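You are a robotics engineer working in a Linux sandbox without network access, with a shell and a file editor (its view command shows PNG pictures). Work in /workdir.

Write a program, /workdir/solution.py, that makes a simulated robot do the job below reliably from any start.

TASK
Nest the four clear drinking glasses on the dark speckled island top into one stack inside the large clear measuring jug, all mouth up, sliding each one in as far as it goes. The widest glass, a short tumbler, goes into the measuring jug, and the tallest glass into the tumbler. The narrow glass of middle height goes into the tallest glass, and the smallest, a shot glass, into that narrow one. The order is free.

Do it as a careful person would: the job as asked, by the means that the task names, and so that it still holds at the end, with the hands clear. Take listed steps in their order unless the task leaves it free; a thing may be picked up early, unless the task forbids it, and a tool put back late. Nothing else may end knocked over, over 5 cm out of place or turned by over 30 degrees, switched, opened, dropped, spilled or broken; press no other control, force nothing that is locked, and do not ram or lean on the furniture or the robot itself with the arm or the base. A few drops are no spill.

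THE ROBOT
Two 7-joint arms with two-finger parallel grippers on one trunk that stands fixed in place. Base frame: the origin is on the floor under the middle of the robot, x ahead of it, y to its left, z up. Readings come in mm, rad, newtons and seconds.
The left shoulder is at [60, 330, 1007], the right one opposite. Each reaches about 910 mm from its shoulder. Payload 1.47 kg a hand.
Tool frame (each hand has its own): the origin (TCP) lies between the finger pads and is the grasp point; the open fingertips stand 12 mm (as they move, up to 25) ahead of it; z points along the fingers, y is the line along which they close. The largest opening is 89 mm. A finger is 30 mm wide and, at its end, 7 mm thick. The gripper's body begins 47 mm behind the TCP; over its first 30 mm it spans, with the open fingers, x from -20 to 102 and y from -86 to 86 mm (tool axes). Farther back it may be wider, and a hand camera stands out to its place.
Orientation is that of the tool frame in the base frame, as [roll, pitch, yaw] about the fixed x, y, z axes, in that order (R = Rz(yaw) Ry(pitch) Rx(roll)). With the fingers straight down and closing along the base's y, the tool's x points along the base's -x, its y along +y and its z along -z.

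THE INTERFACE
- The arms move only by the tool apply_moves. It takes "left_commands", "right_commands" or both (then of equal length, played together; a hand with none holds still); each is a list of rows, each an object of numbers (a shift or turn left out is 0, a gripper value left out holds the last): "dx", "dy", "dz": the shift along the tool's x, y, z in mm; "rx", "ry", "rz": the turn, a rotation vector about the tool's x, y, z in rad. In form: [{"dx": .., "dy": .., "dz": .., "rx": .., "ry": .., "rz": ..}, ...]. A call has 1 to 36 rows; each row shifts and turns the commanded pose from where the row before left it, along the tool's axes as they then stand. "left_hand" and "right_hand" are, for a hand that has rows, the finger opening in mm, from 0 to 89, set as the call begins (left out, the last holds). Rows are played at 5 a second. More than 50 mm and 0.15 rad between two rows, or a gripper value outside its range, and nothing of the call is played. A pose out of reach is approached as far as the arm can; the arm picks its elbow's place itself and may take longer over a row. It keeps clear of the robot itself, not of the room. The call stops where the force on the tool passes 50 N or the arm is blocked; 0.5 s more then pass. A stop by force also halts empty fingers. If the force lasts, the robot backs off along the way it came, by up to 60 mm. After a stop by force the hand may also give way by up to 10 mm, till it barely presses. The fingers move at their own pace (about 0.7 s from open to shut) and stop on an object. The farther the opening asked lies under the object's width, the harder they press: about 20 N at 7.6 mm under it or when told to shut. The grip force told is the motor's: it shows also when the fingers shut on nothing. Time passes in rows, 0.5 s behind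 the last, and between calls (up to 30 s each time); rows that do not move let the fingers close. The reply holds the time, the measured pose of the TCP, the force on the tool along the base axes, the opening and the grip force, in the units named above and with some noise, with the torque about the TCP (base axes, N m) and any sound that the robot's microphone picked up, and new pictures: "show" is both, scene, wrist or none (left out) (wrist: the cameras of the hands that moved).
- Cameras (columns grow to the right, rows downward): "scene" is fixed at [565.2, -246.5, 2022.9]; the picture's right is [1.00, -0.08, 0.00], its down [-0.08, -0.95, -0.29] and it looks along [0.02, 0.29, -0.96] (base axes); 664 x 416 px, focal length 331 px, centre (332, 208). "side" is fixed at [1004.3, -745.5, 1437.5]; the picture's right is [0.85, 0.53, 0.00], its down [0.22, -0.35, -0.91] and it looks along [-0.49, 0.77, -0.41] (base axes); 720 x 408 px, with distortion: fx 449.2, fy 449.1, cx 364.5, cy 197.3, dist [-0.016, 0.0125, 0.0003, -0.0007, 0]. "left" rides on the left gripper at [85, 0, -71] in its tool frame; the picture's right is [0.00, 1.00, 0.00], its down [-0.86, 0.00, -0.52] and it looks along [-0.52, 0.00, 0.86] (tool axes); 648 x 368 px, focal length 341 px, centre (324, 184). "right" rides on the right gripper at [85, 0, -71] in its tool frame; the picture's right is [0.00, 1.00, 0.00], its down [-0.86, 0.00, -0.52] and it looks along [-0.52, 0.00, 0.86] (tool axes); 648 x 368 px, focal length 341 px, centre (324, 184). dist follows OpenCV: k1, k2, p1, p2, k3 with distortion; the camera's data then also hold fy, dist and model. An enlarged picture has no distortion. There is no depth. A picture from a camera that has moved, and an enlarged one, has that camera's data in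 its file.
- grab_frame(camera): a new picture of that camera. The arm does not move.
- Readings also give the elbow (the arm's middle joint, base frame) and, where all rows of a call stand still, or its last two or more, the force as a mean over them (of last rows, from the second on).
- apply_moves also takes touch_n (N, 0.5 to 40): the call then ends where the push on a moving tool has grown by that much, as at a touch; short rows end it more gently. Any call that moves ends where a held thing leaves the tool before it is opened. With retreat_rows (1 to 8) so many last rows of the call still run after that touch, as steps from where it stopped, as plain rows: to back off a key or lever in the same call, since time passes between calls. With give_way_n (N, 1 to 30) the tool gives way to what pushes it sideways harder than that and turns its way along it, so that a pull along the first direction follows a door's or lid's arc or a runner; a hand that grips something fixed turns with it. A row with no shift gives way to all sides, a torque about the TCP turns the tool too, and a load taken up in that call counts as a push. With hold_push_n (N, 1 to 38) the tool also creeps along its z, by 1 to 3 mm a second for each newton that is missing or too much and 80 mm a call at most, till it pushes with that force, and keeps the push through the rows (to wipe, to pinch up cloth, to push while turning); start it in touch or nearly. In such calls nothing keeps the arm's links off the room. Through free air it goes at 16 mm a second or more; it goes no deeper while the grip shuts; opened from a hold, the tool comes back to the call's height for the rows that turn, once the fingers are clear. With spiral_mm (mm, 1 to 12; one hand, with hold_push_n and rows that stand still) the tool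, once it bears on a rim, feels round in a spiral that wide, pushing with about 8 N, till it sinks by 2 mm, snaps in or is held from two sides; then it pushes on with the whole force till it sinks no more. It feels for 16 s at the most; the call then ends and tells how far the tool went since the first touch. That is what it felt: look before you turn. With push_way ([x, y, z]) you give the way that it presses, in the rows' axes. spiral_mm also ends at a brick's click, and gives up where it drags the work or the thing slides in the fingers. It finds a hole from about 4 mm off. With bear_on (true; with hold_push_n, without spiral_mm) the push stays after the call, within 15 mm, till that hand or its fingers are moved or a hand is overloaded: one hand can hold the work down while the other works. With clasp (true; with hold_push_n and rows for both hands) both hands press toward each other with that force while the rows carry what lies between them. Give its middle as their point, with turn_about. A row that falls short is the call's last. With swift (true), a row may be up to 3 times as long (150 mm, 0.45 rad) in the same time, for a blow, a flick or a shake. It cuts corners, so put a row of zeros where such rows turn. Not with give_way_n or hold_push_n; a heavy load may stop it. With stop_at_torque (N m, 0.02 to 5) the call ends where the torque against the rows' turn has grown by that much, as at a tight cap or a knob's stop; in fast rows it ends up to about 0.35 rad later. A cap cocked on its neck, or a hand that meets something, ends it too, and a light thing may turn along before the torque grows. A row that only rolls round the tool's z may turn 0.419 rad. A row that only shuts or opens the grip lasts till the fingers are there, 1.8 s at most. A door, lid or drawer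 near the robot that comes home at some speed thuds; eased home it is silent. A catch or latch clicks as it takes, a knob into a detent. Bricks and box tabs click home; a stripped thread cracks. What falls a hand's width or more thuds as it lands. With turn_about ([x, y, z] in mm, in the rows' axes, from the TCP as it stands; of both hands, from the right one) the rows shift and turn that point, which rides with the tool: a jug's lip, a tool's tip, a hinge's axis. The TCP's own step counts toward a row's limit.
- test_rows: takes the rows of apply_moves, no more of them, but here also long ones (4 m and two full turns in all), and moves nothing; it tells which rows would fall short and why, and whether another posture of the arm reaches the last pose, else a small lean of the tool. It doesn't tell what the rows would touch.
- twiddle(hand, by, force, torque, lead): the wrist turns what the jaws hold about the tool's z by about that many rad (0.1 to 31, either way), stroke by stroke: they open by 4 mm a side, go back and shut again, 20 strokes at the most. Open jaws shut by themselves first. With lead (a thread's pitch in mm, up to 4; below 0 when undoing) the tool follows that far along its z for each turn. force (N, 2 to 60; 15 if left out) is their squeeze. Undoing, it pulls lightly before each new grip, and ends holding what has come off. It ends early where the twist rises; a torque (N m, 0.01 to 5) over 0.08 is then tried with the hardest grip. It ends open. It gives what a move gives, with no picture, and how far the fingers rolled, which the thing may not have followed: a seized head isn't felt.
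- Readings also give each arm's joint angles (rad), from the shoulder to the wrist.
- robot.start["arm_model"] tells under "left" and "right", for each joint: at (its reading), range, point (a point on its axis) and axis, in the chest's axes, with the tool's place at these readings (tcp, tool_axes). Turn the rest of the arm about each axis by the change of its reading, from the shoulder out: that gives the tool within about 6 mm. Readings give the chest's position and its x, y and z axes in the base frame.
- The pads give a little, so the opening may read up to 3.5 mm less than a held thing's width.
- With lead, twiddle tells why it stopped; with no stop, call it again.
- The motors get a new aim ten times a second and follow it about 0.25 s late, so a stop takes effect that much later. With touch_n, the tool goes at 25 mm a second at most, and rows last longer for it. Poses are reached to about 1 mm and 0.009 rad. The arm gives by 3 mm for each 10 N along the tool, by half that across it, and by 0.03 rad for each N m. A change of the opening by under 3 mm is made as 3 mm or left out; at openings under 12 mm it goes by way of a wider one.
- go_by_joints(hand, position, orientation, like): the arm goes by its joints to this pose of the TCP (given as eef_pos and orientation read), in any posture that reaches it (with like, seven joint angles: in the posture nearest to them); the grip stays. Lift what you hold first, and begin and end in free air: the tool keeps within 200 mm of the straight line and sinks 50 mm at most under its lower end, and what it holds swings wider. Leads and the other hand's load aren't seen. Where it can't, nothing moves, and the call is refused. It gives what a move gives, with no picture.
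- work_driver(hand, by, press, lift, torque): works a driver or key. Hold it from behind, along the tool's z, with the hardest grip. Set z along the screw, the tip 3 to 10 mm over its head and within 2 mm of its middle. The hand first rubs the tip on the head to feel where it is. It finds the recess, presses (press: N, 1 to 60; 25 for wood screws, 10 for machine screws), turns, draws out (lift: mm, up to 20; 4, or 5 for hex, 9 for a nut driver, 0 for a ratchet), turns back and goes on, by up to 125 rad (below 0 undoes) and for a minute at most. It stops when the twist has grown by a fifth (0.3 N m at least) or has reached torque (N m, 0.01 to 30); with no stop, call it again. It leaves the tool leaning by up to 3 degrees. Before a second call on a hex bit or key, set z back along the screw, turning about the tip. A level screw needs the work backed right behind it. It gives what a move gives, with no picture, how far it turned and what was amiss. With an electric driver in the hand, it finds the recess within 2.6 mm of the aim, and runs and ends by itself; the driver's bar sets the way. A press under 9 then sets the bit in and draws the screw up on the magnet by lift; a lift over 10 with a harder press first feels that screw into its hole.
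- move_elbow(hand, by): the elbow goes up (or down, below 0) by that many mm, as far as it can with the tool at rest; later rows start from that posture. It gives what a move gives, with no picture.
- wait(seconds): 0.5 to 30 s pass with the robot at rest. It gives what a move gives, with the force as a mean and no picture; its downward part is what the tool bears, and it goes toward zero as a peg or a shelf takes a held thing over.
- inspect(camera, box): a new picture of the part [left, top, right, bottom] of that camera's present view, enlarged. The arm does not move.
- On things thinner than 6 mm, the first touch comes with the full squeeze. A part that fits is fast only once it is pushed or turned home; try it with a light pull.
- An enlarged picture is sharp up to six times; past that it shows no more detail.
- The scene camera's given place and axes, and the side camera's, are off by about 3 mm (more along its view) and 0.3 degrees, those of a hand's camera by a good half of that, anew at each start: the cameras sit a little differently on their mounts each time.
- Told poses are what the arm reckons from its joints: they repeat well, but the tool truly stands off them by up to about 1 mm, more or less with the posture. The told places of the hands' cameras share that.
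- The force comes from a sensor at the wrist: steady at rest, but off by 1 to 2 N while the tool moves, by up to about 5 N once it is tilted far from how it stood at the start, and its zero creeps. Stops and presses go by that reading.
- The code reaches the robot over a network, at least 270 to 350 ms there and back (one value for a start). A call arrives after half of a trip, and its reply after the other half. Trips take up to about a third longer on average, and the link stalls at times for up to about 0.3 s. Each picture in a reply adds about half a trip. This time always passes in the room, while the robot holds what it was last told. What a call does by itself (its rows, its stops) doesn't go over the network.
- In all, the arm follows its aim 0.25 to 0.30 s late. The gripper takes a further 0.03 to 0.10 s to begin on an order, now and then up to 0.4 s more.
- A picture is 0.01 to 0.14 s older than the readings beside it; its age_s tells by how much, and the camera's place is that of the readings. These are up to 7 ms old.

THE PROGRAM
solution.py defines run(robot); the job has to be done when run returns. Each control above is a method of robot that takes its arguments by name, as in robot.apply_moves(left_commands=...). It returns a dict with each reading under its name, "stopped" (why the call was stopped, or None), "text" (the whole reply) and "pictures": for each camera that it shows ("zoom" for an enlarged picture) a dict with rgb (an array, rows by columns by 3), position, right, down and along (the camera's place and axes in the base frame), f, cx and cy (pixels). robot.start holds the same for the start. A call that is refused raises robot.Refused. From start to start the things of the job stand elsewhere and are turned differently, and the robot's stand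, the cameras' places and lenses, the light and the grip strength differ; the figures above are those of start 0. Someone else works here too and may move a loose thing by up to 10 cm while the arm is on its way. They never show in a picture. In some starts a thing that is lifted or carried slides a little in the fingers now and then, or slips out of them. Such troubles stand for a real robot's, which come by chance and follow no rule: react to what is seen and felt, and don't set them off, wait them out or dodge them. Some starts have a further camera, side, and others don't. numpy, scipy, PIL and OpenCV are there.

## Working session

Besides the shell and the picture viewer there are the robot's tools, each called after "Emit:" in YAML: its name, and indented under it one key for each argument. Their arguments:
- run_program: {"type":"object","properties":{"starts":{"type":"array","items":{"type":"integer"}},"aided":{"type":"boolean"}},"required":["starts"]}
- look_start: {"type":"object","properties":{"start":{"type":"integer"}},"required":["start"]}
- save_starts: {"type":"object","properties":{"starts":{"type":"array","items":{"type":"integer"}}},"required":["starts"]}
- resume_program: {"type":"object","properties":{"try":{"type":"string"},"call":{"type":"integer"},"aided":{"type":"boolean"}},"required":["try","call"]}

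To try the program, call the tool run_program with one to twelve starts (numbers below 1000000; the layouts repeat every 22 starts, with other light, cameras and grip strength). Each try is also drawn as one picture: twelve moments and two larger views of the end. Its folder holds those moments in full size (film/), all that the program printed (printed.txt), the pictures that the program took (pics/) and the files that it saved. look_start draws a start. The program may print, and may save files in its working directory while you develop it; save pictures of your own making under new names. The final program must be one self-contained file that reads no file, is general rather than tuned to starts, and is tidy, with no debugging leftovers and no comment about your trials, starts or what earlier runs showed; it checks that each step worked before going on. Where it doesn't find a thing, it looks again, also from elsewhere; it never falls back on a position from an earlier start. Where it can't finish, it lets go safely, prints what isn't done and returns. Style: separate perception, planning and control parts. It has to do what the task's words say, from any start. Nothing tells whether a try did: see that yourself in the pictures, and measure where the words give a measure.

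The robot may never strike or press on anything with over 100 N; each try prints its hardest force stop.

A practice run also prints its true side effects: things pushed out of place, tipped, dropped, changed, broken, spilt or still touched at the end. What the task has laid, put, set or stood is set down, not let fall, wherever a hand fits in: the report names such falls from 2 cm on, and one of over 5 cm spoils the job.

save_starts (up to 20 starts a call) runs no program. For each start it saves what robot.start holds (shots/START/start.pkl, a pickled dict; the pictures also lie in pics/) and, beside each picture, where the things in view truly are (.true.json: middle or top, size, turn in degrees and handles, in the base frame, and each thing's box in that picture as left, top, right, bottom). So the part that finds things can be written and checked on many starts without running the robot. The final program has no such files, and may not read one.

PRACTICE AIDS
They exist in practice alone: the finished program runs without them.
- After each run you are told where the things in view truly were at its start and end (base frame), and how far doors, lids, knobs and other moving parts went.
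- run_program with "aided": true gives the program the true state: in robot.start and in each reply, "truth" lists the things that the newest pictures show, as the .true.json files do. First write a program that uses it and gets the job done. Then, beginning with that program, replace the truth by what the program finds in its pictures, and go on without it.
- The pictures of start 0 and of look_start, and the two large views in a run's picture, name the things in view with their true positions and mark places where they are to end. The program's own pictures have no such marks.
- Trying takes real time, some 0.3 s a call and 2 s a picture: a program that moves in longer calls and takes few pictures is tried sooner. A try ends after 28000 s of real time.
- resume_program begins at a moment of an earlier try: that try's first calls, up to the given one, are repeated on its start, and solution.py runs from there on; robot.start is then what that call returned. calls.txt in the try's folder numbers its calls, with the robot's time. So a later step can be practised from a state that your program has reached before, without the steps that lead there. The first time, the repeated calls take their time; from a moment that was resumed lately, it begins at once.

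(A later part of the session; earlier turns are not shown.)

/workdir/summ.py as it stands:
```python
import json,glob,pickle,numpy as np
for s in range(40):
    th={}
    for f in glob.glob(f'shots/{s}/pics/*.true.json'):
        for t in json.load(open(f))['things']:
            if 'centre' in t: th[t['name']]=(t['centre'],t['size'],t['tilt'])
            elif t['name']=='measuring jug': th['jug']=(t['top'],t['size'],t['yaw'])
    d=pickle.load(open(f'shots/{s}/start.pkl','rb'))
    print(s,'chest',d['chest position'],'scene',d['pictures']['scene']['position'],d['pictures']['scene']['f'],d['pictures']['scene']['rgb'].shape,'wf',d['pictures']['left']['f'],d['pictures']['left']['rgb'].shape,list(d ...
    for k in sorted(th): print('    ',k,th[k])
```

View /workdir/v/scene0.png

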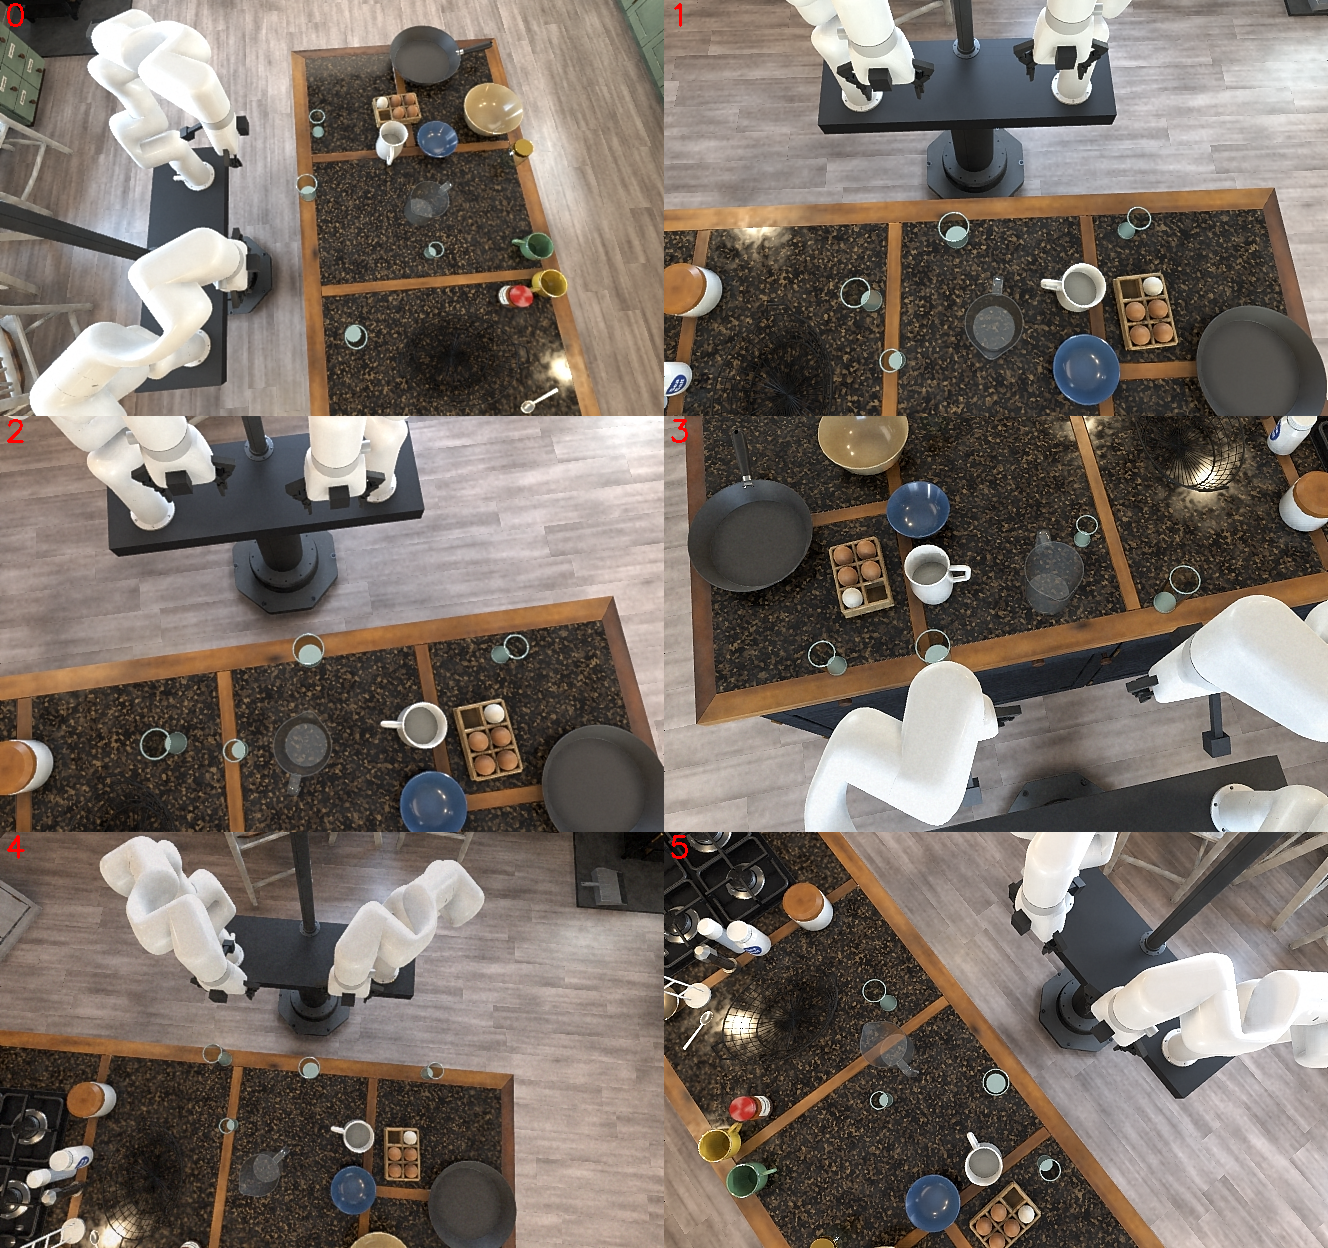

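View /workdir/v/scene2.png

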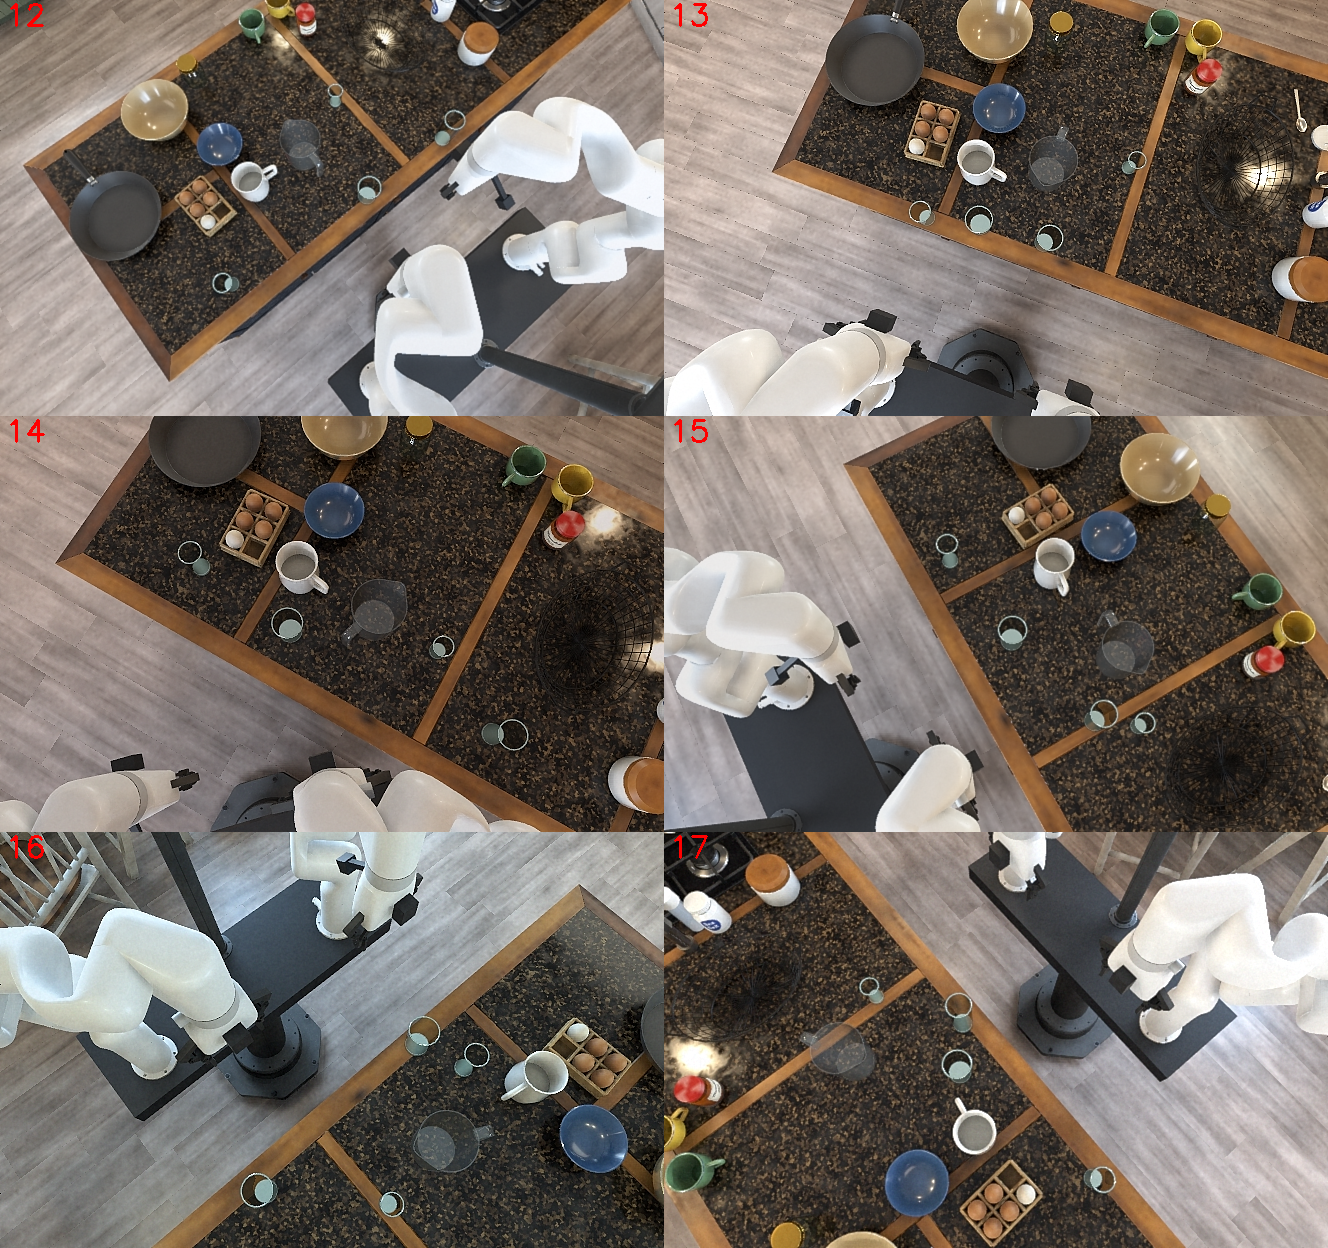

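```bash
cd /workdir; python3 -c "
import pickle,numpy as np,cv2
for g in range(4):
    ims=[]
    for s in range(g*6,g*6+6):
        d=pickle.load(open(f'shots/{s}/start.pkl','rb'))
        im=cv2.resize(d['pictures']['side']['rgb'],(720,408)).copy()
        cv2.putText(im,str(s),(5,25),0,1,(255,0,0),2)
        ims.append(im)
    o=np.vstack([np.hstack(ims[i:i+2]) for i in (0,2,4)])
    cv2.imwrite(f'v/side{g}.png',o[...,::-1])
"; python3 summ.py | grep -A5 -E '^(36|25|33) '
```

```text
25 chest [0.1, -0.0, 1007.0] scene [ 606.4   11.7 2078.5] 444.3 (416, 664, 3) wf 341.1 (368, 648, 3) ['scene', 'right', 'left', 'side'] [335.5, 201.9, 1269.1] [378.8, -99.7, 1235.9]
     cider glass ([542.0, 486.0, 955.0], [54.0, 51.0, 110.0], 0)
     jug ([612.0, 0.0, 904.0], [72.0, 72.0], 0.0)
     measuring jug ([627.0, 0.0, 972.0], [173.0, 120.0, 145.0], 0)
     tall glass ([537.0, -252.0, 970.0], [62.0, 59.0, 140.0], 0)
     tot glass ([727.0, -110.0, 938.0], [48.0, 46.0, 75.0], 0)
--
33 chest [-0.1, -0.0, 1007.0] scene [ 657.2 -156.  2024.1] 458.8 (416, 664, 3) wf 341.1 (368, 648, 3) ['scene', 'right', 'left', 'side'] [355.9, 163.3, 1258.1] [357.9, -158.2, 1236.1]
     cider glass ([528.0, 285.0, 955.0], [54.0, 51.0, 110.0], 0)
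     jug ([610.0, 0.0, 904.0], [72.0, 72.0], 0.0)
     measuring jug ([625.0, 0.0, 972.0], [173.0, 120.0, 145.0], 0)
     tall glass ([610.0, -353.0, 970.0], [62.0, 59.0, 140.0], 0)
     tot glass ([811.0, -63.0, 938.0], [48.0, 46.0, 75.0], 0)
--
36 chest [0.0, -0.2, 1006.7] scene [ 465.9 -473.7 2077.7] 469.9 (416, 664, 3) wf 341.1 (368, 648, 3) ['scene', 'right', 'left', 'side'] [314.6, -58.5, 1235.7] [313.6, -406.4, 1292.3]
     cider glass ([791.0, -123.0, 955.0], [54.0, 51.0, 110.0], 0)
     jug ([550.0, -491.0, 904.0], [72.0, 72.0], 117.0)
     measuring jug ([544.0, -478.0, 972.0], [173.0, 120.0, 145.0], 0)
     tall glass ([221.0, -675.0, 970.0], [62.0, 59.0, 140.0], 0)
     tot glass ([438.0, -613.0, 938.0], [48.0, 46.0, 75.0], 0)
```

View /workdir/v/side0.png

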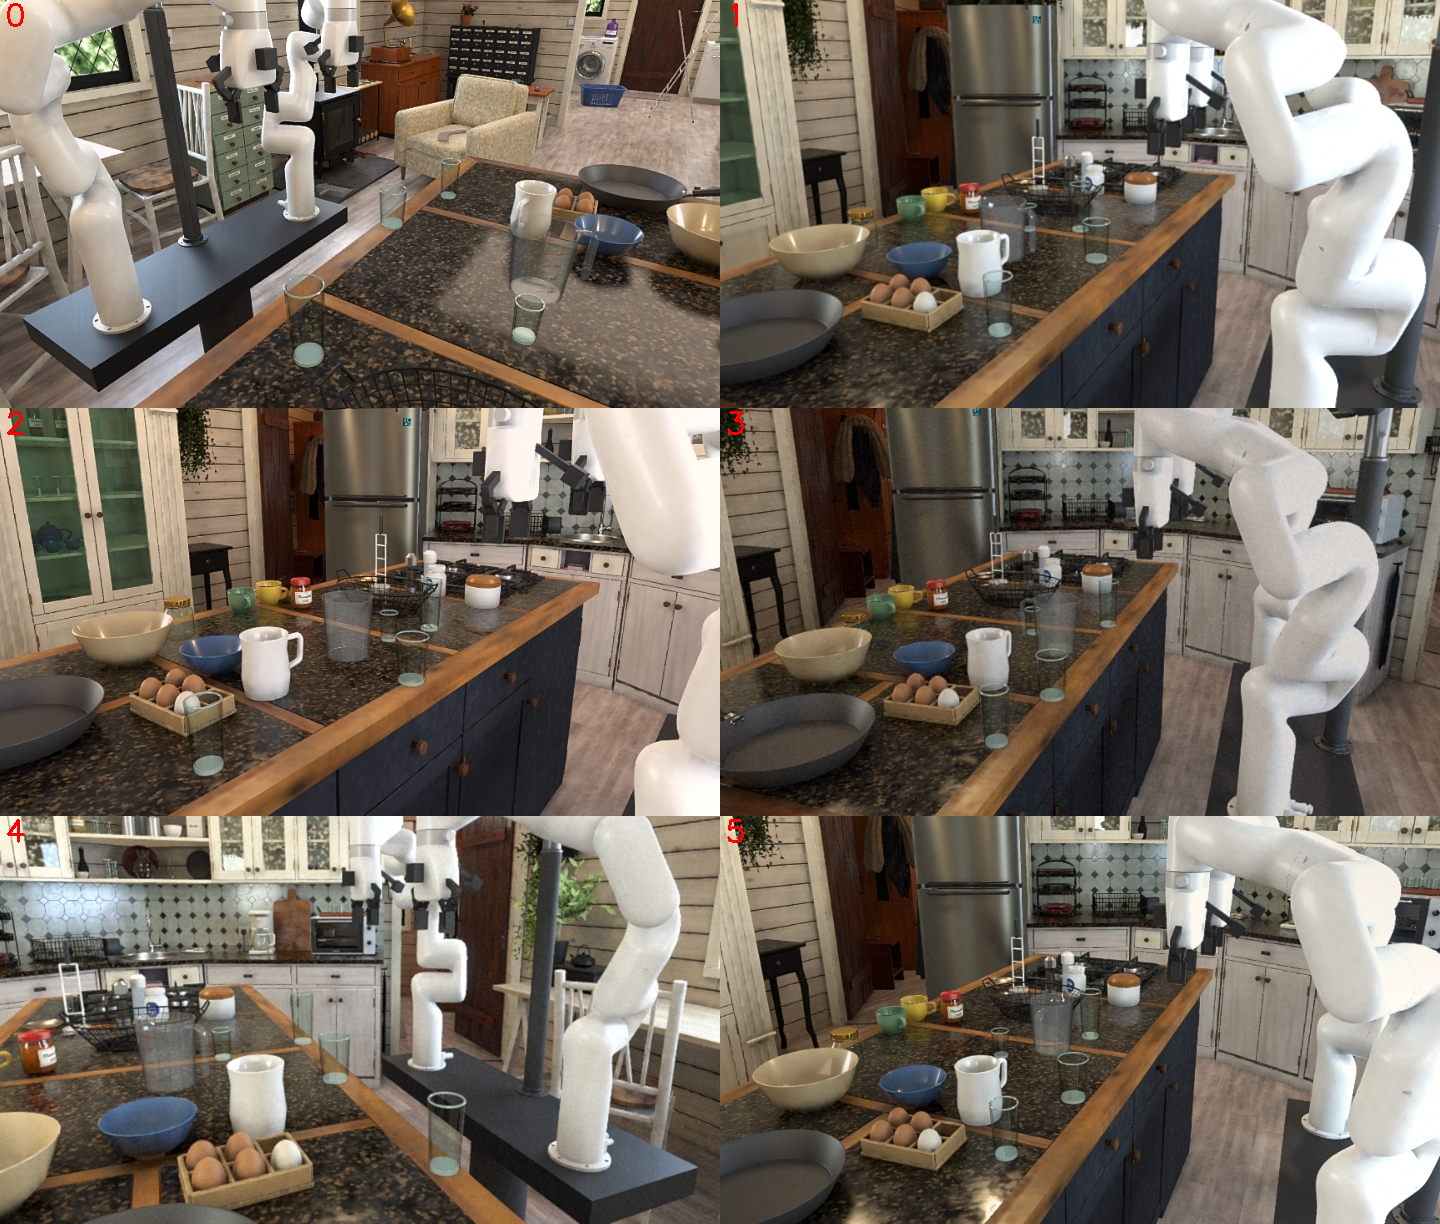

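```bash
cd /workdir; mkdir -p dev; cat > dev/base.py <<'E'
import numpy as np, cv2, pickle, json
from scipy.spatial.transform import Rotation as Rot
np.set_printoptions(precision=2,suppress=True,linewidth=200)
def toolR(az,pitch,roll=0.0):
    """pitch 0: down, camera towards az; pitch>0: fingers lean towards az"""
    a=np.radians(az);p=np.radians(pitch)
    u=np.array([np.cos(a),np.sin(a),0]);up=np.array([0,0,1.])
    z=u*np.sin(p)-up*np.cos(p); x=u*np.cos(p)+up*np.sin(p)
    return np.c_[x,np.cross(z,x),z]@Rot.from_rotvec([0,0,np.radians(roll)]).as_matrix()
class B:
    def __init__(s,robot):
        s.r=robot;s.s=robot.start;s.n=0;s.truth={}
        s.upd(robot.start)
    def upd(s,rep):
        if 'left_eef_pos' in rep: s.s=rep
        t=rep.get('truth')
        if t:
            if isinstance(t,dict): t=t.get('things',[])
            for k in t:
                if 'centre' in k: s.truth[k['name']]=k
                else: s.truth[k['name']+' top']=k
        return rep
    def pose(s,h):
        return np.array(s.s[h+'_eef_pos'],float),Rot.from_euler('xyz',s.s[h+'_orientation']).as_matrix()
    def rows(s,h,p,R,step=40,rs=0.13):
        p0,R0=s.pose(h)
        if R is None:R=R0
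        rv=Rot.from_matrix(R0.T@R).as_rotvec()
        n=int(max(1,np.ceil(np.linalg.norm(p-p0)/step),np.ceil(np.linalg.norm(rv)/rs)))
        out=[]
        for i in range(n):
            Ri=R0@Rot.from_rotvec(rv*i/n).as_matrix()
            d=Ri.T@(np.array(p)-p0)/n
            out.append(dict(zip(('dx','dy','dz','rx','ry','rz'),map(float,[*d,*(rv/n)]))))
        return out
    def move(s,h,p,R=None,step=40,gap=None,**k):
        rows=s.rows(h,np.array(p,float),R,step)
        for i in range(0,len(rows),36):
            a={h+'_commands':rows[i:i+36]}
            if gap is not None:a[h+'_hand']=gap
            rep=s.upd(s.r.apply_moves(**a,**k))
            if rep['stopped']:
                print('   STOP',rep['stopped']);break
        s.say(h,'move->%s'%np.round(p,1))
        return rep
    def say(s,h,t=''):
        r=s.s;print(t,h,'t',r['clock'],r[h+'_eef_pos'],r[h+'_orientation'],'F',r[h+'_force'],'M',r[h+'_moment'],'gap',r[h+'_finger_gap'],r[h+'_grip_force'])
    def grip(s,h,g,n=4):
        rep=s.upd(s.r.apply_moves(**{h+'_commands':[{}]*n,h+'_hand':g}))
        s.say(h,'grip %s %s'%(g,rep['stopped']));return rep
    def pic(s,cam,name,box=None):
        rep=s.upd(s.r.grab_frame(camera=cam) if box is None else s.r.inspect(camera=cam,box=box))
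        p=list(rep['pictures'].values())[0]
        pickle.dump(dict(pic=p,state={k:v for k,v in s.s.items() if k not in('pictures',)},truth=dict(s.truth)),open(name+'.pkl','wb'))
        return p
    def tr(s):
        s.upd(s.r.grab_frame(camera='scene'))
        for k,v in s.truth.items():print('      T',k,{a:b for a,b in v.items() if a not in('name','box')})
E
cat > dev/e1.py <<'E'
def run(robot):
    import os
    print(os.getcwd(),os.listdir('.'))
    b=B(robot)
    print(robot.start.get('truth'))
    r=robot.test_rows(left_commands=[{'dx':-200},{'dx':-400},{'dz':100}]);print({k:v for k,v in r.items() if k!='pictures'})
    r=b.upd(robot.go_by_joints(hand='left',position=[420,250,1250],orientation=list(Rot.from_matrix(toolR(-90,0)).as_euler('xyz'))));print(r['text'])
    # right camera looks level along +y at the left hand
    r=b.upd(robot.go_by_joints(hand='right',position=[420,-150,1230],orientation=list(Rot.from_matrix(toolR(45,45)).as_euler('xyz'))));print(r['text'])
    r=b.move('right',[420,-40,1250],toolR(90,100));print(r['text'])
    print(r.keys())
    for g in (89,66,44,25,0):
        b.grip('left',g)
        b.pic('right','g%d'%g)
        b.pic('right','gz%d'%g,[204,0,444,136])
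    b.move('left',[420,250,1250],toolR(0,0))
    b.pic('right','gs')
    b.pic('right','gsz',[204,0,444,136])
E
cat dev/base.py dev/e1.py > solution.py
```

```text
(no output)
```

Emit:
run_program:
  starts: [3]
  aided: true

```text
start 3: the program ran to its end; ended at 26 s after 22 calls; force stops 0; side effects: none; picture: runs/003_start3/film.png
truly, at the start (base frame, mm): tumbler middle [516.0, 269.0, 950.0], turned -111.0 degrees; measuring jug top [612.0, 0.0, 904.0], turned 0.0 degrees; tall glass middle [537.0, -252.0, 970.0], turned -14.0 degrees; tumbler top [516.0, 269.0, 908.0], turned -111.0 degrees; cider glass middle [542.0, 486.0, 955.0], turned 176.0 degrees; tall glass top [537.0, -252.0, 908.0], turned -14.0 degrees; tot glass middle [727.0, -110.0, 938.0], turned -19.0 degrees; cider glass top [542.0, 486.0, 908.0], turned 176.0 degrees; measuring jug middle [627.0, 0.0, 972.0], turned 0.0 degrees
truly, at the end (base frame, mm): tumbler middle [516.0, 269.0, 950.0], turned -111.0 degrees; measuring jug top [612.0, 0.0, 904.0], turned 0.0 degrees; tall glass middle [537.0, -252.0, 970.0], turned -14.0 degrees; tumbler top [516.0, 269.0, 908.0], turned -111.0 degrees; cider glass middle [542.0, 486.0, 955.0], turned 176.0 degrees; tall glass top [537.0, -252.0, 908.0], turned -14.0 degrees; tot glass middle [727.0, -110.0, 938.0], turned -19.0 degrees; cider glass top [542.0, 486.0, 908.0], turned 176.0 degrees; measuring jug middle [627.0, 0.0, 972.0], turned 0.0 degrees; milk jug middle [678.0, 228.0, 960.0], turned -100.0 degrees; egg middle [678.0, 427.0, 936.0], turned -176.0 degrees
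19.1, 1303.9]
right_eef_pos: [420.2, -150.9, 1229.7]
right_orientation: [-3.136, -0.789, 0.782]
right_force: [-0.2, -0.3, -0.7]
right_moment: [0.08, -0.07, 0.01]
right_finger_gap: 88.7
right_grip_force: 0.2
right_joint angles: [0.059, -0.73, 0.141, 2.217, 0.597, 1.023, -0.737]
right_elbow: [-97.2, -332.0, 1260.1]
chest position: [-0.0, 0.1, 1006.9]
chest axes: [[1.0, 0.0, 0.0], [0.0, 1.0, 0.0], [0.0, 0.0, 1.0]]
move->[ 420  -40 1250] right t 8.3 [420.2, -38.9, 1249.5] [0.028, -1.403, -1.602] F [-0.3, -1.0, -0.7] M [0.03, -0.01, -0.06] gap 88.7 0.0
clock: 8.3
left_eef_pos: [420.3, 249.9, 1249.9]
left_orientation: [3.142, 0.0, -1.572]
left_force: [-0.1, 0.1, 0.1]
left_moment: [-0.02, -0.02, 0.0]
left_finger_gap: 88.7
left_grip_force: 0.0
left_joint angles: [-0.031, -0.183, 0.202, 1.393, 0.038, 1.929, -1.391]
left_elbow: [57.1, 319.1, 1303.9]
right_eef_pos: [420.2, -38.9, 1249.5]
right_orientation: [0.028, -1.403, -1.602]
right_force: [-0.3, -1.0, -0.7]
right_moment: [0.03, -0.01, -0.06]
right_finger_gap: 88.7
right_grip_force: 0.0
right_joint angles: [0.726, -0.407, -0.469, 2.318, 1.676, 1.302, -2.021]
right_elbow: [20.9, -396.1, 1295.1]
right joints allow a turn about the tool's z of: [5.061, -1.047]
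chest position: [0.1, 0.1, 1006.9]
chest axes: [[1.0, 0.0001, 0.0], [-0.0001, 1.0, 0.0], [0.0, 0.0, 1.0]]
dict_keys(['stopped', 'text', 'clock', 'left_eef_pos', 'left_orientation', 'left_force', 'left_moment', 'left_finger_gap', 'left_grip_force', 'left_joint angles', 'left_elbow', 'right_eef_pos', 'right_orientation', 'right_force', 'right_moment', 'right_finger_gap', 'right_grip_force', 'right_joint angles', 'right_elbow', "right joints allow a turn about the tool's z of", 'chest position', 'chest axes', 'truth', 'pictures'])
grip 89 None left t 9.9 [420.3, 249.8, 1249.9] [3.142, 0.0, -1.572] F [-0.2, -0.1, 0.1] M [0.01, -0.03, 0.0] gap 88.7 0.1
grip 66 None left t 12.9 [420.3, 249.8, 1249.9] [3.142, 0.0, -1.572] F [-0.2, 0.0, 0.1] M [-0.01, -0.03, 0.0] gap 66.0 0.2
grip 44 None left t 15.6 [420.3, 249.8, 1249.9] [3.142, 0.0, -1.572] F [-0.2, 0.1, 0.1] M [-0.02, -0.03, 0.0] gap 44.0 0.1
grip 25 None left t 18.3 [420.3, 249.8, 1249.9] [3.142, 0.0, -1.572] F [-0.2, 0.1, 0.0] M [-0.02, -0.03, 0.0] gap 24.8 0.1
grip 0 None left t 21.0 [420.3, 249.8, 1249.9] [3.142, 0.0, -1.572] F [-0.2, 0.1, 0.0] M [-0.02, -0.03, 0.0] gap 0.0 22.6
move->[ 420  250 1250] left t 25.3 [420.0, 250.5, 1249.6] [3.142, 0.004, 0.004] F [-0.2, -0.3, 0.2] M [0.04, -0.03, 0.0] gap 0.0 22.7
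```

```bash
cd /workdir; ls runs/003_start3 runs/003_start3/*/; head -c 2500 runs/003_start3/printed.txt; cat runs/003_start3/calls.txt | cut -c1-200 | head -8
```

```text
runs/003_start3:
calls.txt
film
film.png
g0.pkl
g25.pkl
g44.pkl
g66.pkl
g89.pkl
gs.pkl
gsz.pkl
gz0.pkl
gz25.pkl
gz44.pkl
gz66.pkl
gz89.pkl
pics
printed.txt
solution.py

runs/003_start3/film/:
00_0s.png
01_5s.png
02_5s.png
03_11s.png
04_11s.png
05_16s.png
06_16s.png
07_21s.png
08_21s.png
09_26s.png
10_26s.png
11_26s.png

runs/003_start3/pics/:
000_left.json
000_left.png
000_right.json
000_right.png
000_scene.json
000_scene.png
000_side.json
000_side.png
007_right.json
007_right.png
008_zoom.json
008_zoom.png
011_right.json
011_right.png
012_zoom.json
012_zoom.png
014_right.json
014_right.png
016_zoom.json
016_zoom.png
018_right.json
018_right.png
019_zoom.json
019_zoom.png
022_right.json
022_right.png
023_zoom.json
023_zoom.png
025_right.json
025_right.png
026_zoom.json
026_zoom.png
/workdir/runs/003_start3 ['.link', 'solution.py', 'printed.txt', 'pics']
[{'name': 'tumbler', 'centre': [516.0, 269.0, 950.0], 'size': [70.0, 67.0, 100.0], 'yaw': -111.0, 'tilt': 0, 'foot_top_z': [900.0, 1000.0]}, {'name': 'measuring jug', 'top': [612.0, 0.0, 904.0], 'size': [72.0, 72.0], 'yaw': 0.0}, {'name': 'tall glass', 'centre': [537.0, -252.0, 970.0], 'size': [62.0, 59.0, 140.0], 'yaw': -14.0, 'tilt': 0, 'foot_top_z': [900.0, 1040.0]}, {'name': 'tumbler', 'top': [516.0, 269.0, 908.0], 'size': [40.0, 40.0], 'yaw': -111.0}, {'name': 'cider glass', 'centre': [542.0, 486.0, 955.0], 'size': [54.0, 51.0, 110.0], 'yaw': 176.0, 'tilt': 0, 'foot_top_z': [900.0, 1010.0]}, {'name': 'tall glass', 'top': [537.0, -252.0, 908.0], 'size': [35.0, 35.0], 'yaw': -14.0}, {'name': 'tot glass', 'centre': [727.0, -110.0, 938.0], 'size': [48.0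, 46.0, 75.0], 'yaw': -19.0, 'tilt': 0, 'foot_top_z': [900.0, 975.0]}, {'name': 'cider glass', 'top': [542.0, 486.0, 908.0], 'size': [30.0, 30.0], 'yaw': 176.0}, {'name': 'measuring jug', 'centre': [627.0, 0.0, 972.0], 'size': [173.0, 120.0, 145.0], 'yaw': 0.0, 'tilt': 0, 'foot_top_z': [900.0, 1045.0], 'handles': [[707.0, 0.0, 980.0]]}]
{'stopped': None, 'text': 'left hand would fall short: row 2, 3 (row 2: the arm is stretched; short by 347.0 mm and 0.0 rad; no clear posture reaches the last pose from here)', 'left hand would fall short': 'row 2, 3 (row 2: the arm is stretched; short by 347.0 mm and 0.0 rad; no clear posture reaches the last pose from here)', 'truth': [{'name': 'tumbler', 'centre': [516.0, 269.0, 950.0], 'size': [70.0, 67.0, 100.0], 'yaw': -111.0, 'tilt': 0, 'foot_top_z': [900.0, 1000.0]}, {'name': 'measuring jug', 'top': [612.0, 0.0, 904.0], 'size': [72.0, 72.0], 'yaw': 0.0}, {'name': 'tall glass', 'centre': [537.0, -252.0, 970.0], 'size': [62.0, 59.0, 140.0], 'yaw': -14.0, 'tilt': 0, 'foot_top_z': [900.0, 1040.0]}, {'name': 'tumbler', 'top': [516.0, 269.0, 908.0], 'size': [40.0, 40.0], 'yaw': -111.0}, {'name': 'cider glass', 'centre': [542.0, 486.0, 955.0], 'size': [54.0, 51.0, 110.0], 'yaw': 176.0, 'tilt': 0, 'foot_top_z': [900.0, 1010.0]}, {'name': 'tall glass', 'top': [537.0, -252.0, 908.0], 'size': [35.0, 35.0], 'yaw': -14.0}, {'name': 'tot glass', 'centre': [727.0, -110.0, 938.0], 'size': [48.0, 46.0, 75.0], 'yaw': -19.0, 'tilt': 0, 'foot_top_z': [900.0, 975.0]}, {'name': 'cider glass', 'top': [542.0, 486.0, 908.0], 'size': [30.0, 30.0], 'yaw': 176.0}, {'name': 'measuring jug', 'centre': [627.0, 0.0, 972.0], 's1 0.2 s test_rows
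2 2.5 s go_by_joints
3 5.3 s go_by_joints
4 8.3 s apply_moves
5 9.9 s apply_moves
6 10.2 s grab_frame
7 10.7 s inspect
8 12.9 s apply_moves
```

View /workdir/runs/003_start3/film.png

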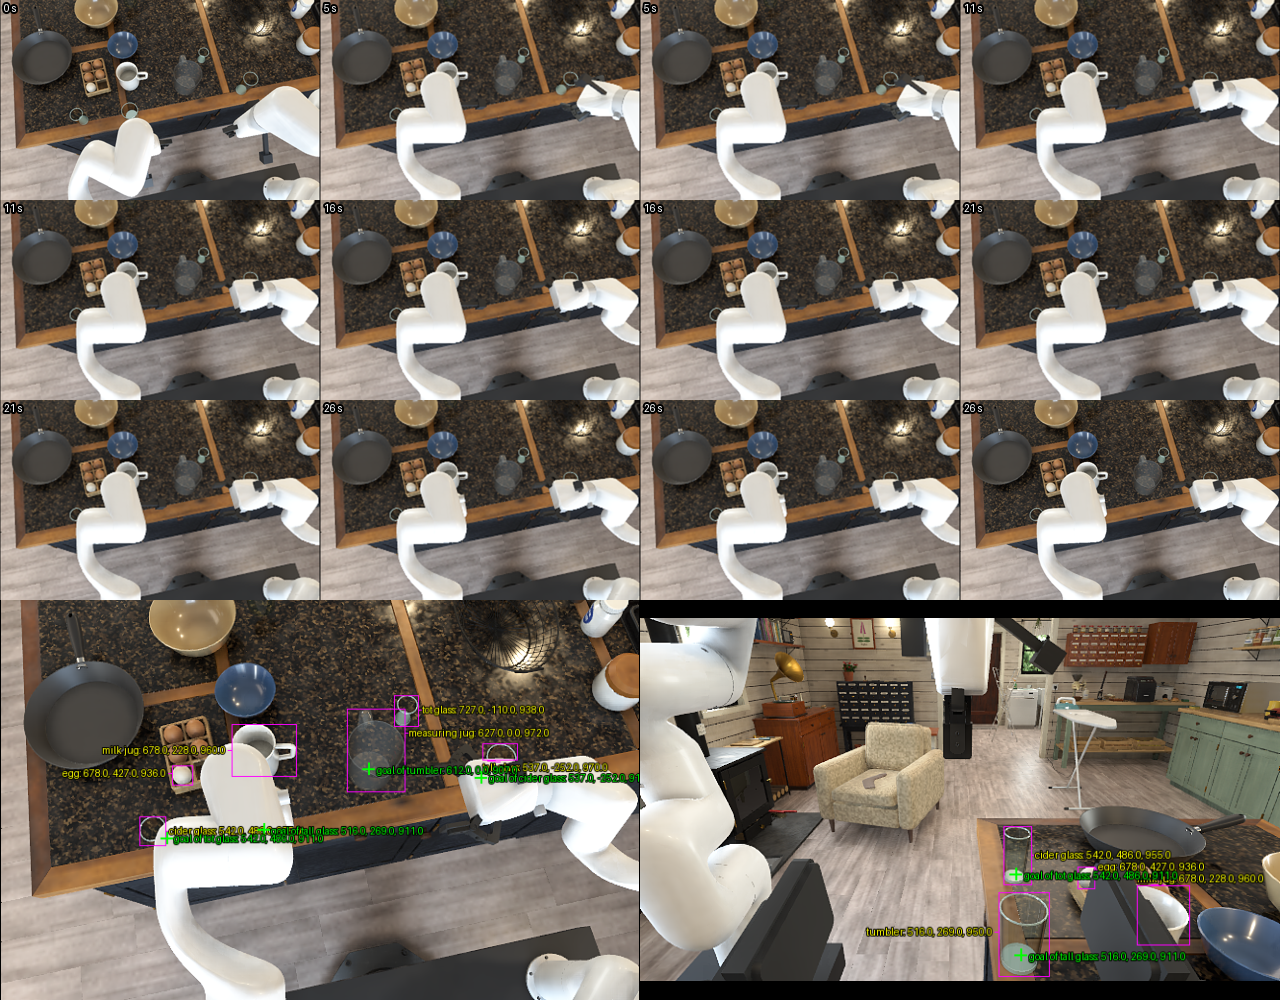

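```bash
cd /workdir; cat > dev/fing.py <<'E'
import pickle,numpy as np,cv2
from scipy.spatial.transform import Rotation as Rot
ims=[]
for n in ('gz89','gz66','gz44','gz25','gz0','gsz'):
    d=pickle.load(open(f'runs/003_start3/{n}.pkl','rb'));p=d['pic'];s=d['state']
    if n=='gz89':print({k:v for k,v in p.items() if k!='rgb'},p['rgb'].shape)
    t=np.array(s['left_eef_pos'])
    # rectify on plane y=tcp_y-15
    u=np.arange(-75,75,1/3);v=np.arange(-110,35,1/3)
    U,V=np.meshgrid(u,v)
    P=np.stack([t[0]+U,np.full_like(U,t[1]-8),t[2]-V],-1)-p['position']
    z=P@p['along'];x=p['f']*(P@p['right'])/z+p['cx']-.5;y=p['f']*(P@p['down'])/z+p['cy']-.5
    im=cv2.remap(p['rgb'],x.astype('f4'),y.astype('f4'),cv2.INTER_LINEAR)
    im=(255*(im/255.)**0.6).astype('u1')
    for k in range(-100,40,10):
        cv2.line(im,(0,(k+110)*3),(12 if k else 450,(k+110)*3),(255,0,0),1)
    for k in range(-70,80,10):
        cv2.line(im,((k+75)*3,423),((k+75)*3,435),(255,0,0),1)
    ims.append(im)
cv2.imwrite('v/fing.png',np.vstack([np.hstack(ims[:3]),np.hstack(ims[3:])])[...,::-1])
E
python3 dev/fing.py
```

```text
{'position': array([ 419. , -122.8, 1321.5]), 'right': array([ 1.    , -0.0032,  0.0033]), 'down': array([ 0.0019, -0.3672, -0.9302]), 'along': array([ 0.0042,  0.9301, -0.3672]), 'f': 921.0, 'cx': 324.0, 'cy': 496.8, 'age_s': 0.038} (368, 648, 3)
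```

View /workdir/v/fing.png

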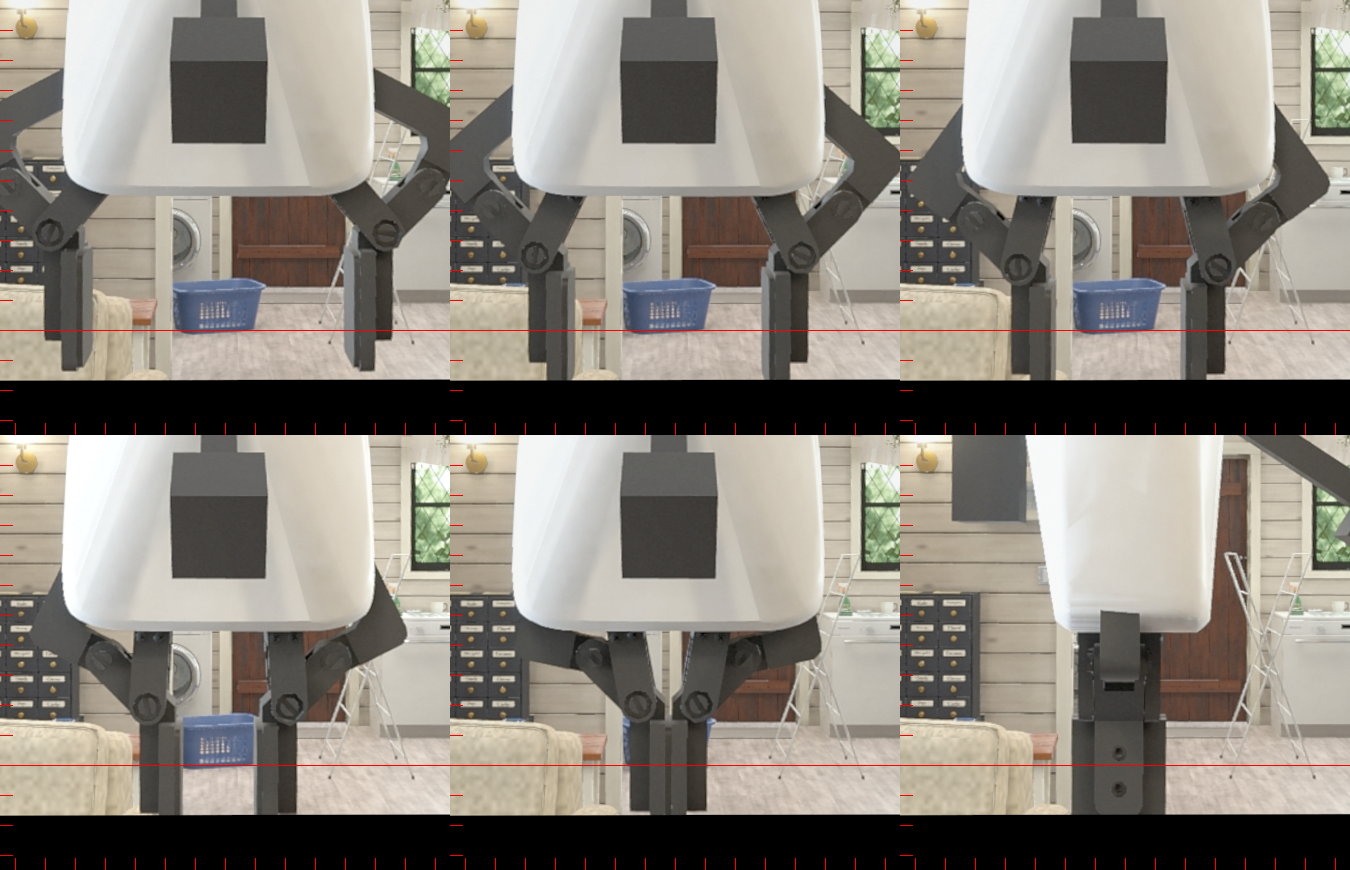

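```bash
cd /workdir; cat >> dev/base.py <<'E'
def tip(g):
    y=35.465-(88.9-g)/2
    return 12+np.sqrt(55**2-y*y)-42.04
def eul(R): return [float(a) for a in Rot.from_matrix(R).as_euler('xyz')]
E
cat > dev/e2.py <<'E'
def run(robot):
    b=B(robot);h='left'
    R=toolR(0,0)
    b.upd(robot.go_by_joints(hand=h,position=[480,300,1200],orientation=eul(R)))
    for name in ('tumbler','cider glass'):
        t=b.truth[name];x,y,_=t['centre'];top=t['foot_top_z'][1];D=t['size'][0]
        g0=12 if D<60 else 24
        b.move(h,[x,y,top+60],R,gap=g0)
        b.move(h,[x,y,top+40],R)
        b.pic(h,'over'+name[:3])
        for depth in (5,9,14,22):
            b.move(h,[x,y,top+24.5-depth],R,step=5,touch_n=4)
            b.grip(h,g0+22)
            b.say(h);b.upd(robot.wait(seconds=0.6));b.say(h,'wait')
            b.move(h,[x,y,top+24.5-depth+10],R,step=5)
            b.upd(robot.wait(seconds=1));b.say(h,'LIFTED %s %s'%(name,depth))
            r=b.upd(robot.grab_frame(camera='side'));print(b.truth[name])
            b.move(h,[x,y,top+24.5-depth],R,step=5)
            b.grip(h,g0)
        b.move(h,[x,y,top+80],R)
E
cat dev/base.py dev/e2.py > solution.py
```

```text
(no output)
```

Emit:
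run_program:
  starts: [3]
  aided: true

```text
start 3: the program ran to its end; ended at 107 s after 73 calls; force stops 0; side effects: none; picture: runs/004_start3/film.png
truly, at the start (base frame, mm): tumbler middle [516.0, 269.0, 950.0], turned -111.0 degrees; measuring jug top [612.0, 0.0, 904.0], turned 0.0 degrees; tall glass middle [537.0, -252.0, 970.0], turned -14.0 degrees; tumbler top [516.0, 269.0, 908.0], turned -111.0 degrees; cider glass middle [542.0, 486.0, 955.0], turned 176.0 degrees; tall glass top [537.0, -252.0, 908.0], turned -14.0 degrees; tot glass middle [727.0, -110.0, 938.0], turned -19.0 degrees; cider glass top [542.0, 486.0, 908.0], turned 176.0 degrees; measuring jug middle [627.0, 0.0, 972.0], turned 0.0 degrees
truly, at the end (base frame, mm): tumbler middle [514.0, 271.0, 950.0], turned -107.0 degrees; measuring jug top [612.0, 0.0, 904.0], turned 0.0 degrees; tall glass middle [537.0, -252.0, 970.0], turned -14.0 degrees; tumbler top [514.0, 271.0, 908.0], turned -107.0 degrees; cider glass middle [544.0, 486.0, 955.0], turned -180.0 degrees; tall glass top [537.0, -252.0, 908.0], turned -14.0 degrees; tot glass middle [727.0, -110.0, 938.0], turned -19.0 degrees; cider glass top [544.0, 486.0, 908.0], turned -180.0 degrees; egg middle [678.0, 427.0, 936.0], turned -176.0 degrees; egg middle [730.0, 431.0, 936.0], turned -176.0 degrees; egg middle [734.0, 379.0, 936.0], turned -176.0 degrees; small egg rack middle [732.0, 405.0, 918.0], turned -176.0 degrees; egg middle [782.0, 434.0, 936.0], turned -176.0 degrees; egg middle [786.0, 382.0, 936.0], turned -176.0 degrees; milk jug middle [678.0, 228.0, 960.0], turned -100.0 degrees; napkin drawer middle [648.0, 513.0, 743.0], slid to 0.0 (shut 0.0, open 257.0)
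truly, parts that move: napkin drawer slides from 0 (shut) to 257 (open) mm: 0 at the start, 0 to 0 on the way, 0 at the end
-0.1, 0.0] M [0.02, 0.06, 0.0] gap 12.1 0.1
move->[ 542.   486.  1020.5] left t 83.8 [542.6, 485.9, 1021.1] [3.142, -0.002, 0.002] F [-0.5, 0.0, 0.3] M [0.0, -0.08, 0.0] gap 12.1 0.1
grip 34 None left t 85.6 [542.3, 485.7, 1021.7] [3.142, -0.002, 0.0] F [-0.2, -0.7, 1.9] M [0.0, -0.09, -0.01] gap 34.4 0.0
 left t 85.6 [542.3, 485.7, 1021.7] [3.142, -0.002, 0.0] F [-0.2, -0.7, 1.9] M [0.0, -0.09, -0.01] gap 34.4 0.0
wait left t 87.0 [542.3, 485.7, 1021.7] [3.142, -0.002, 0.0] F [-0.1, -0.8, 2.0] M [-0.01, -0.09, -0.01] gap 34.4 0.1
move->[ 542.   486.  1030.5] left t 88.2 [542.0, 486.3, 1028.3] [3.142, 0.0, 0.002] F [-0.1, 0.1, -2.0] M [0.0, -0.01, 0.0] gap 34.1 0.1
LIFTED cider glass 14 left t 90.0 [542.2, 486.2, 1028.6] [3.142, -0.002, 0.0] F [-0.1, 0.1, -2.1] M [0.0, -0.02, 0.0] gap 34.1 0.2
{'name': 'cider glass', 'centre': [543.0, 486.0, 962.0], 'size': [54.0, 51.0, 110.0], 'yaw': -180.0, 'tilt': 0, 'foot_top_z': [907.0, 1017.0]}
move->[ 542.   486.  1020.5] left t 91.7 [542.6, 486.1, 1021.4] [3.142, -0.002, 0.0] F [-0.1, -0.2, 0.0] M [0.02, -0.04, 0.01] gap 34.1 0.0
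grip 12 None left t 93.8 [541.6, 486.4, 1021.9] [3.142, -0.002, 0.0] F [-0.2, -0.1, 0.5] M [0.01, -0.02, 0.0] gap 12.4 0.1
move->[ 542.   486.  1012.5] left t 95.0 [542.6, 486.2, 1011.6] [3.142, -0.002, 0.0] F [0.2, -0.1, 0.3] M [0.02, 0.03, 0.0] gap 12.4 0.1
grip 34 None left t 97.1 [542.9, 485.7, 1013.4] [-3.14, 0.005, 0.0] F [0.2, -0.8, 3.0] M [0.05, 0.01, 0.01] gap 34.1 0.1
 left t 97.1 [542.9, 485.7, 1013.4] [-3.14, 0.005, 0.0] F [0.2, -0.8, 3.0] M [0.05, 0.01, 0.01] gap 34.1 0.1
wait left t 98.5 [542.9, 485.7, 1013.4] [-3.14, 0.005, 0.0] F [0.3, -0.7, 2.9] M [0.06, 0.01, -0.01] gap 34.1 0.1
move->[ 542.   486.  1022.5] left t 99.7 [540.8, 486.0, 1019.7] [-3.142, 0.0, 0.0] F [0.1, -0.1, -1.8] M [0.01, 0.02, 0.0] gap 34.1 0.1
LIFTED cider glass 22 left t 101.5 [541.0, 486.0, 1020.2] [-3.142, -0.002, 0.0] F [0.1, -0.2, -1.9] M [0.03, 0.02, 0.0] gap 34.1 0.2
{'name': 'cider glass', 'centre': [542.0, 486.0, 962.0], 'size': [54.0, 51.0, 110.0], 'yaw': -180.0, 'tilt': 1, 'foot_top_z': [906.0, 1017.0]}
move->[ 542.   486.  1012.5] left t 103.2 [542.8, 486.0, 1013.8] [-3.142, -0.002, 0.0] F [0.5, -0.2, 0.7] M [0.03, -0.01, 0.0] gap 34.4 0.1
grip 12 None left t 105.3 [542.7, 486.4, 1013.6] [3.137, 0.002, 0.0] F [0.0, 0.0, 0.1] M [-0.01, -0.01, 0.0] gap 11.5 0.1
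move->[ 542.  486. 1090.] left t 106.7 [541.3, 485.5, 1089.6] [-3.142, 0.002, 0.0] F [0.0, -0.1, 0.6] M [0.0, 0.01, 0.0] gap 11.5 0.0
```

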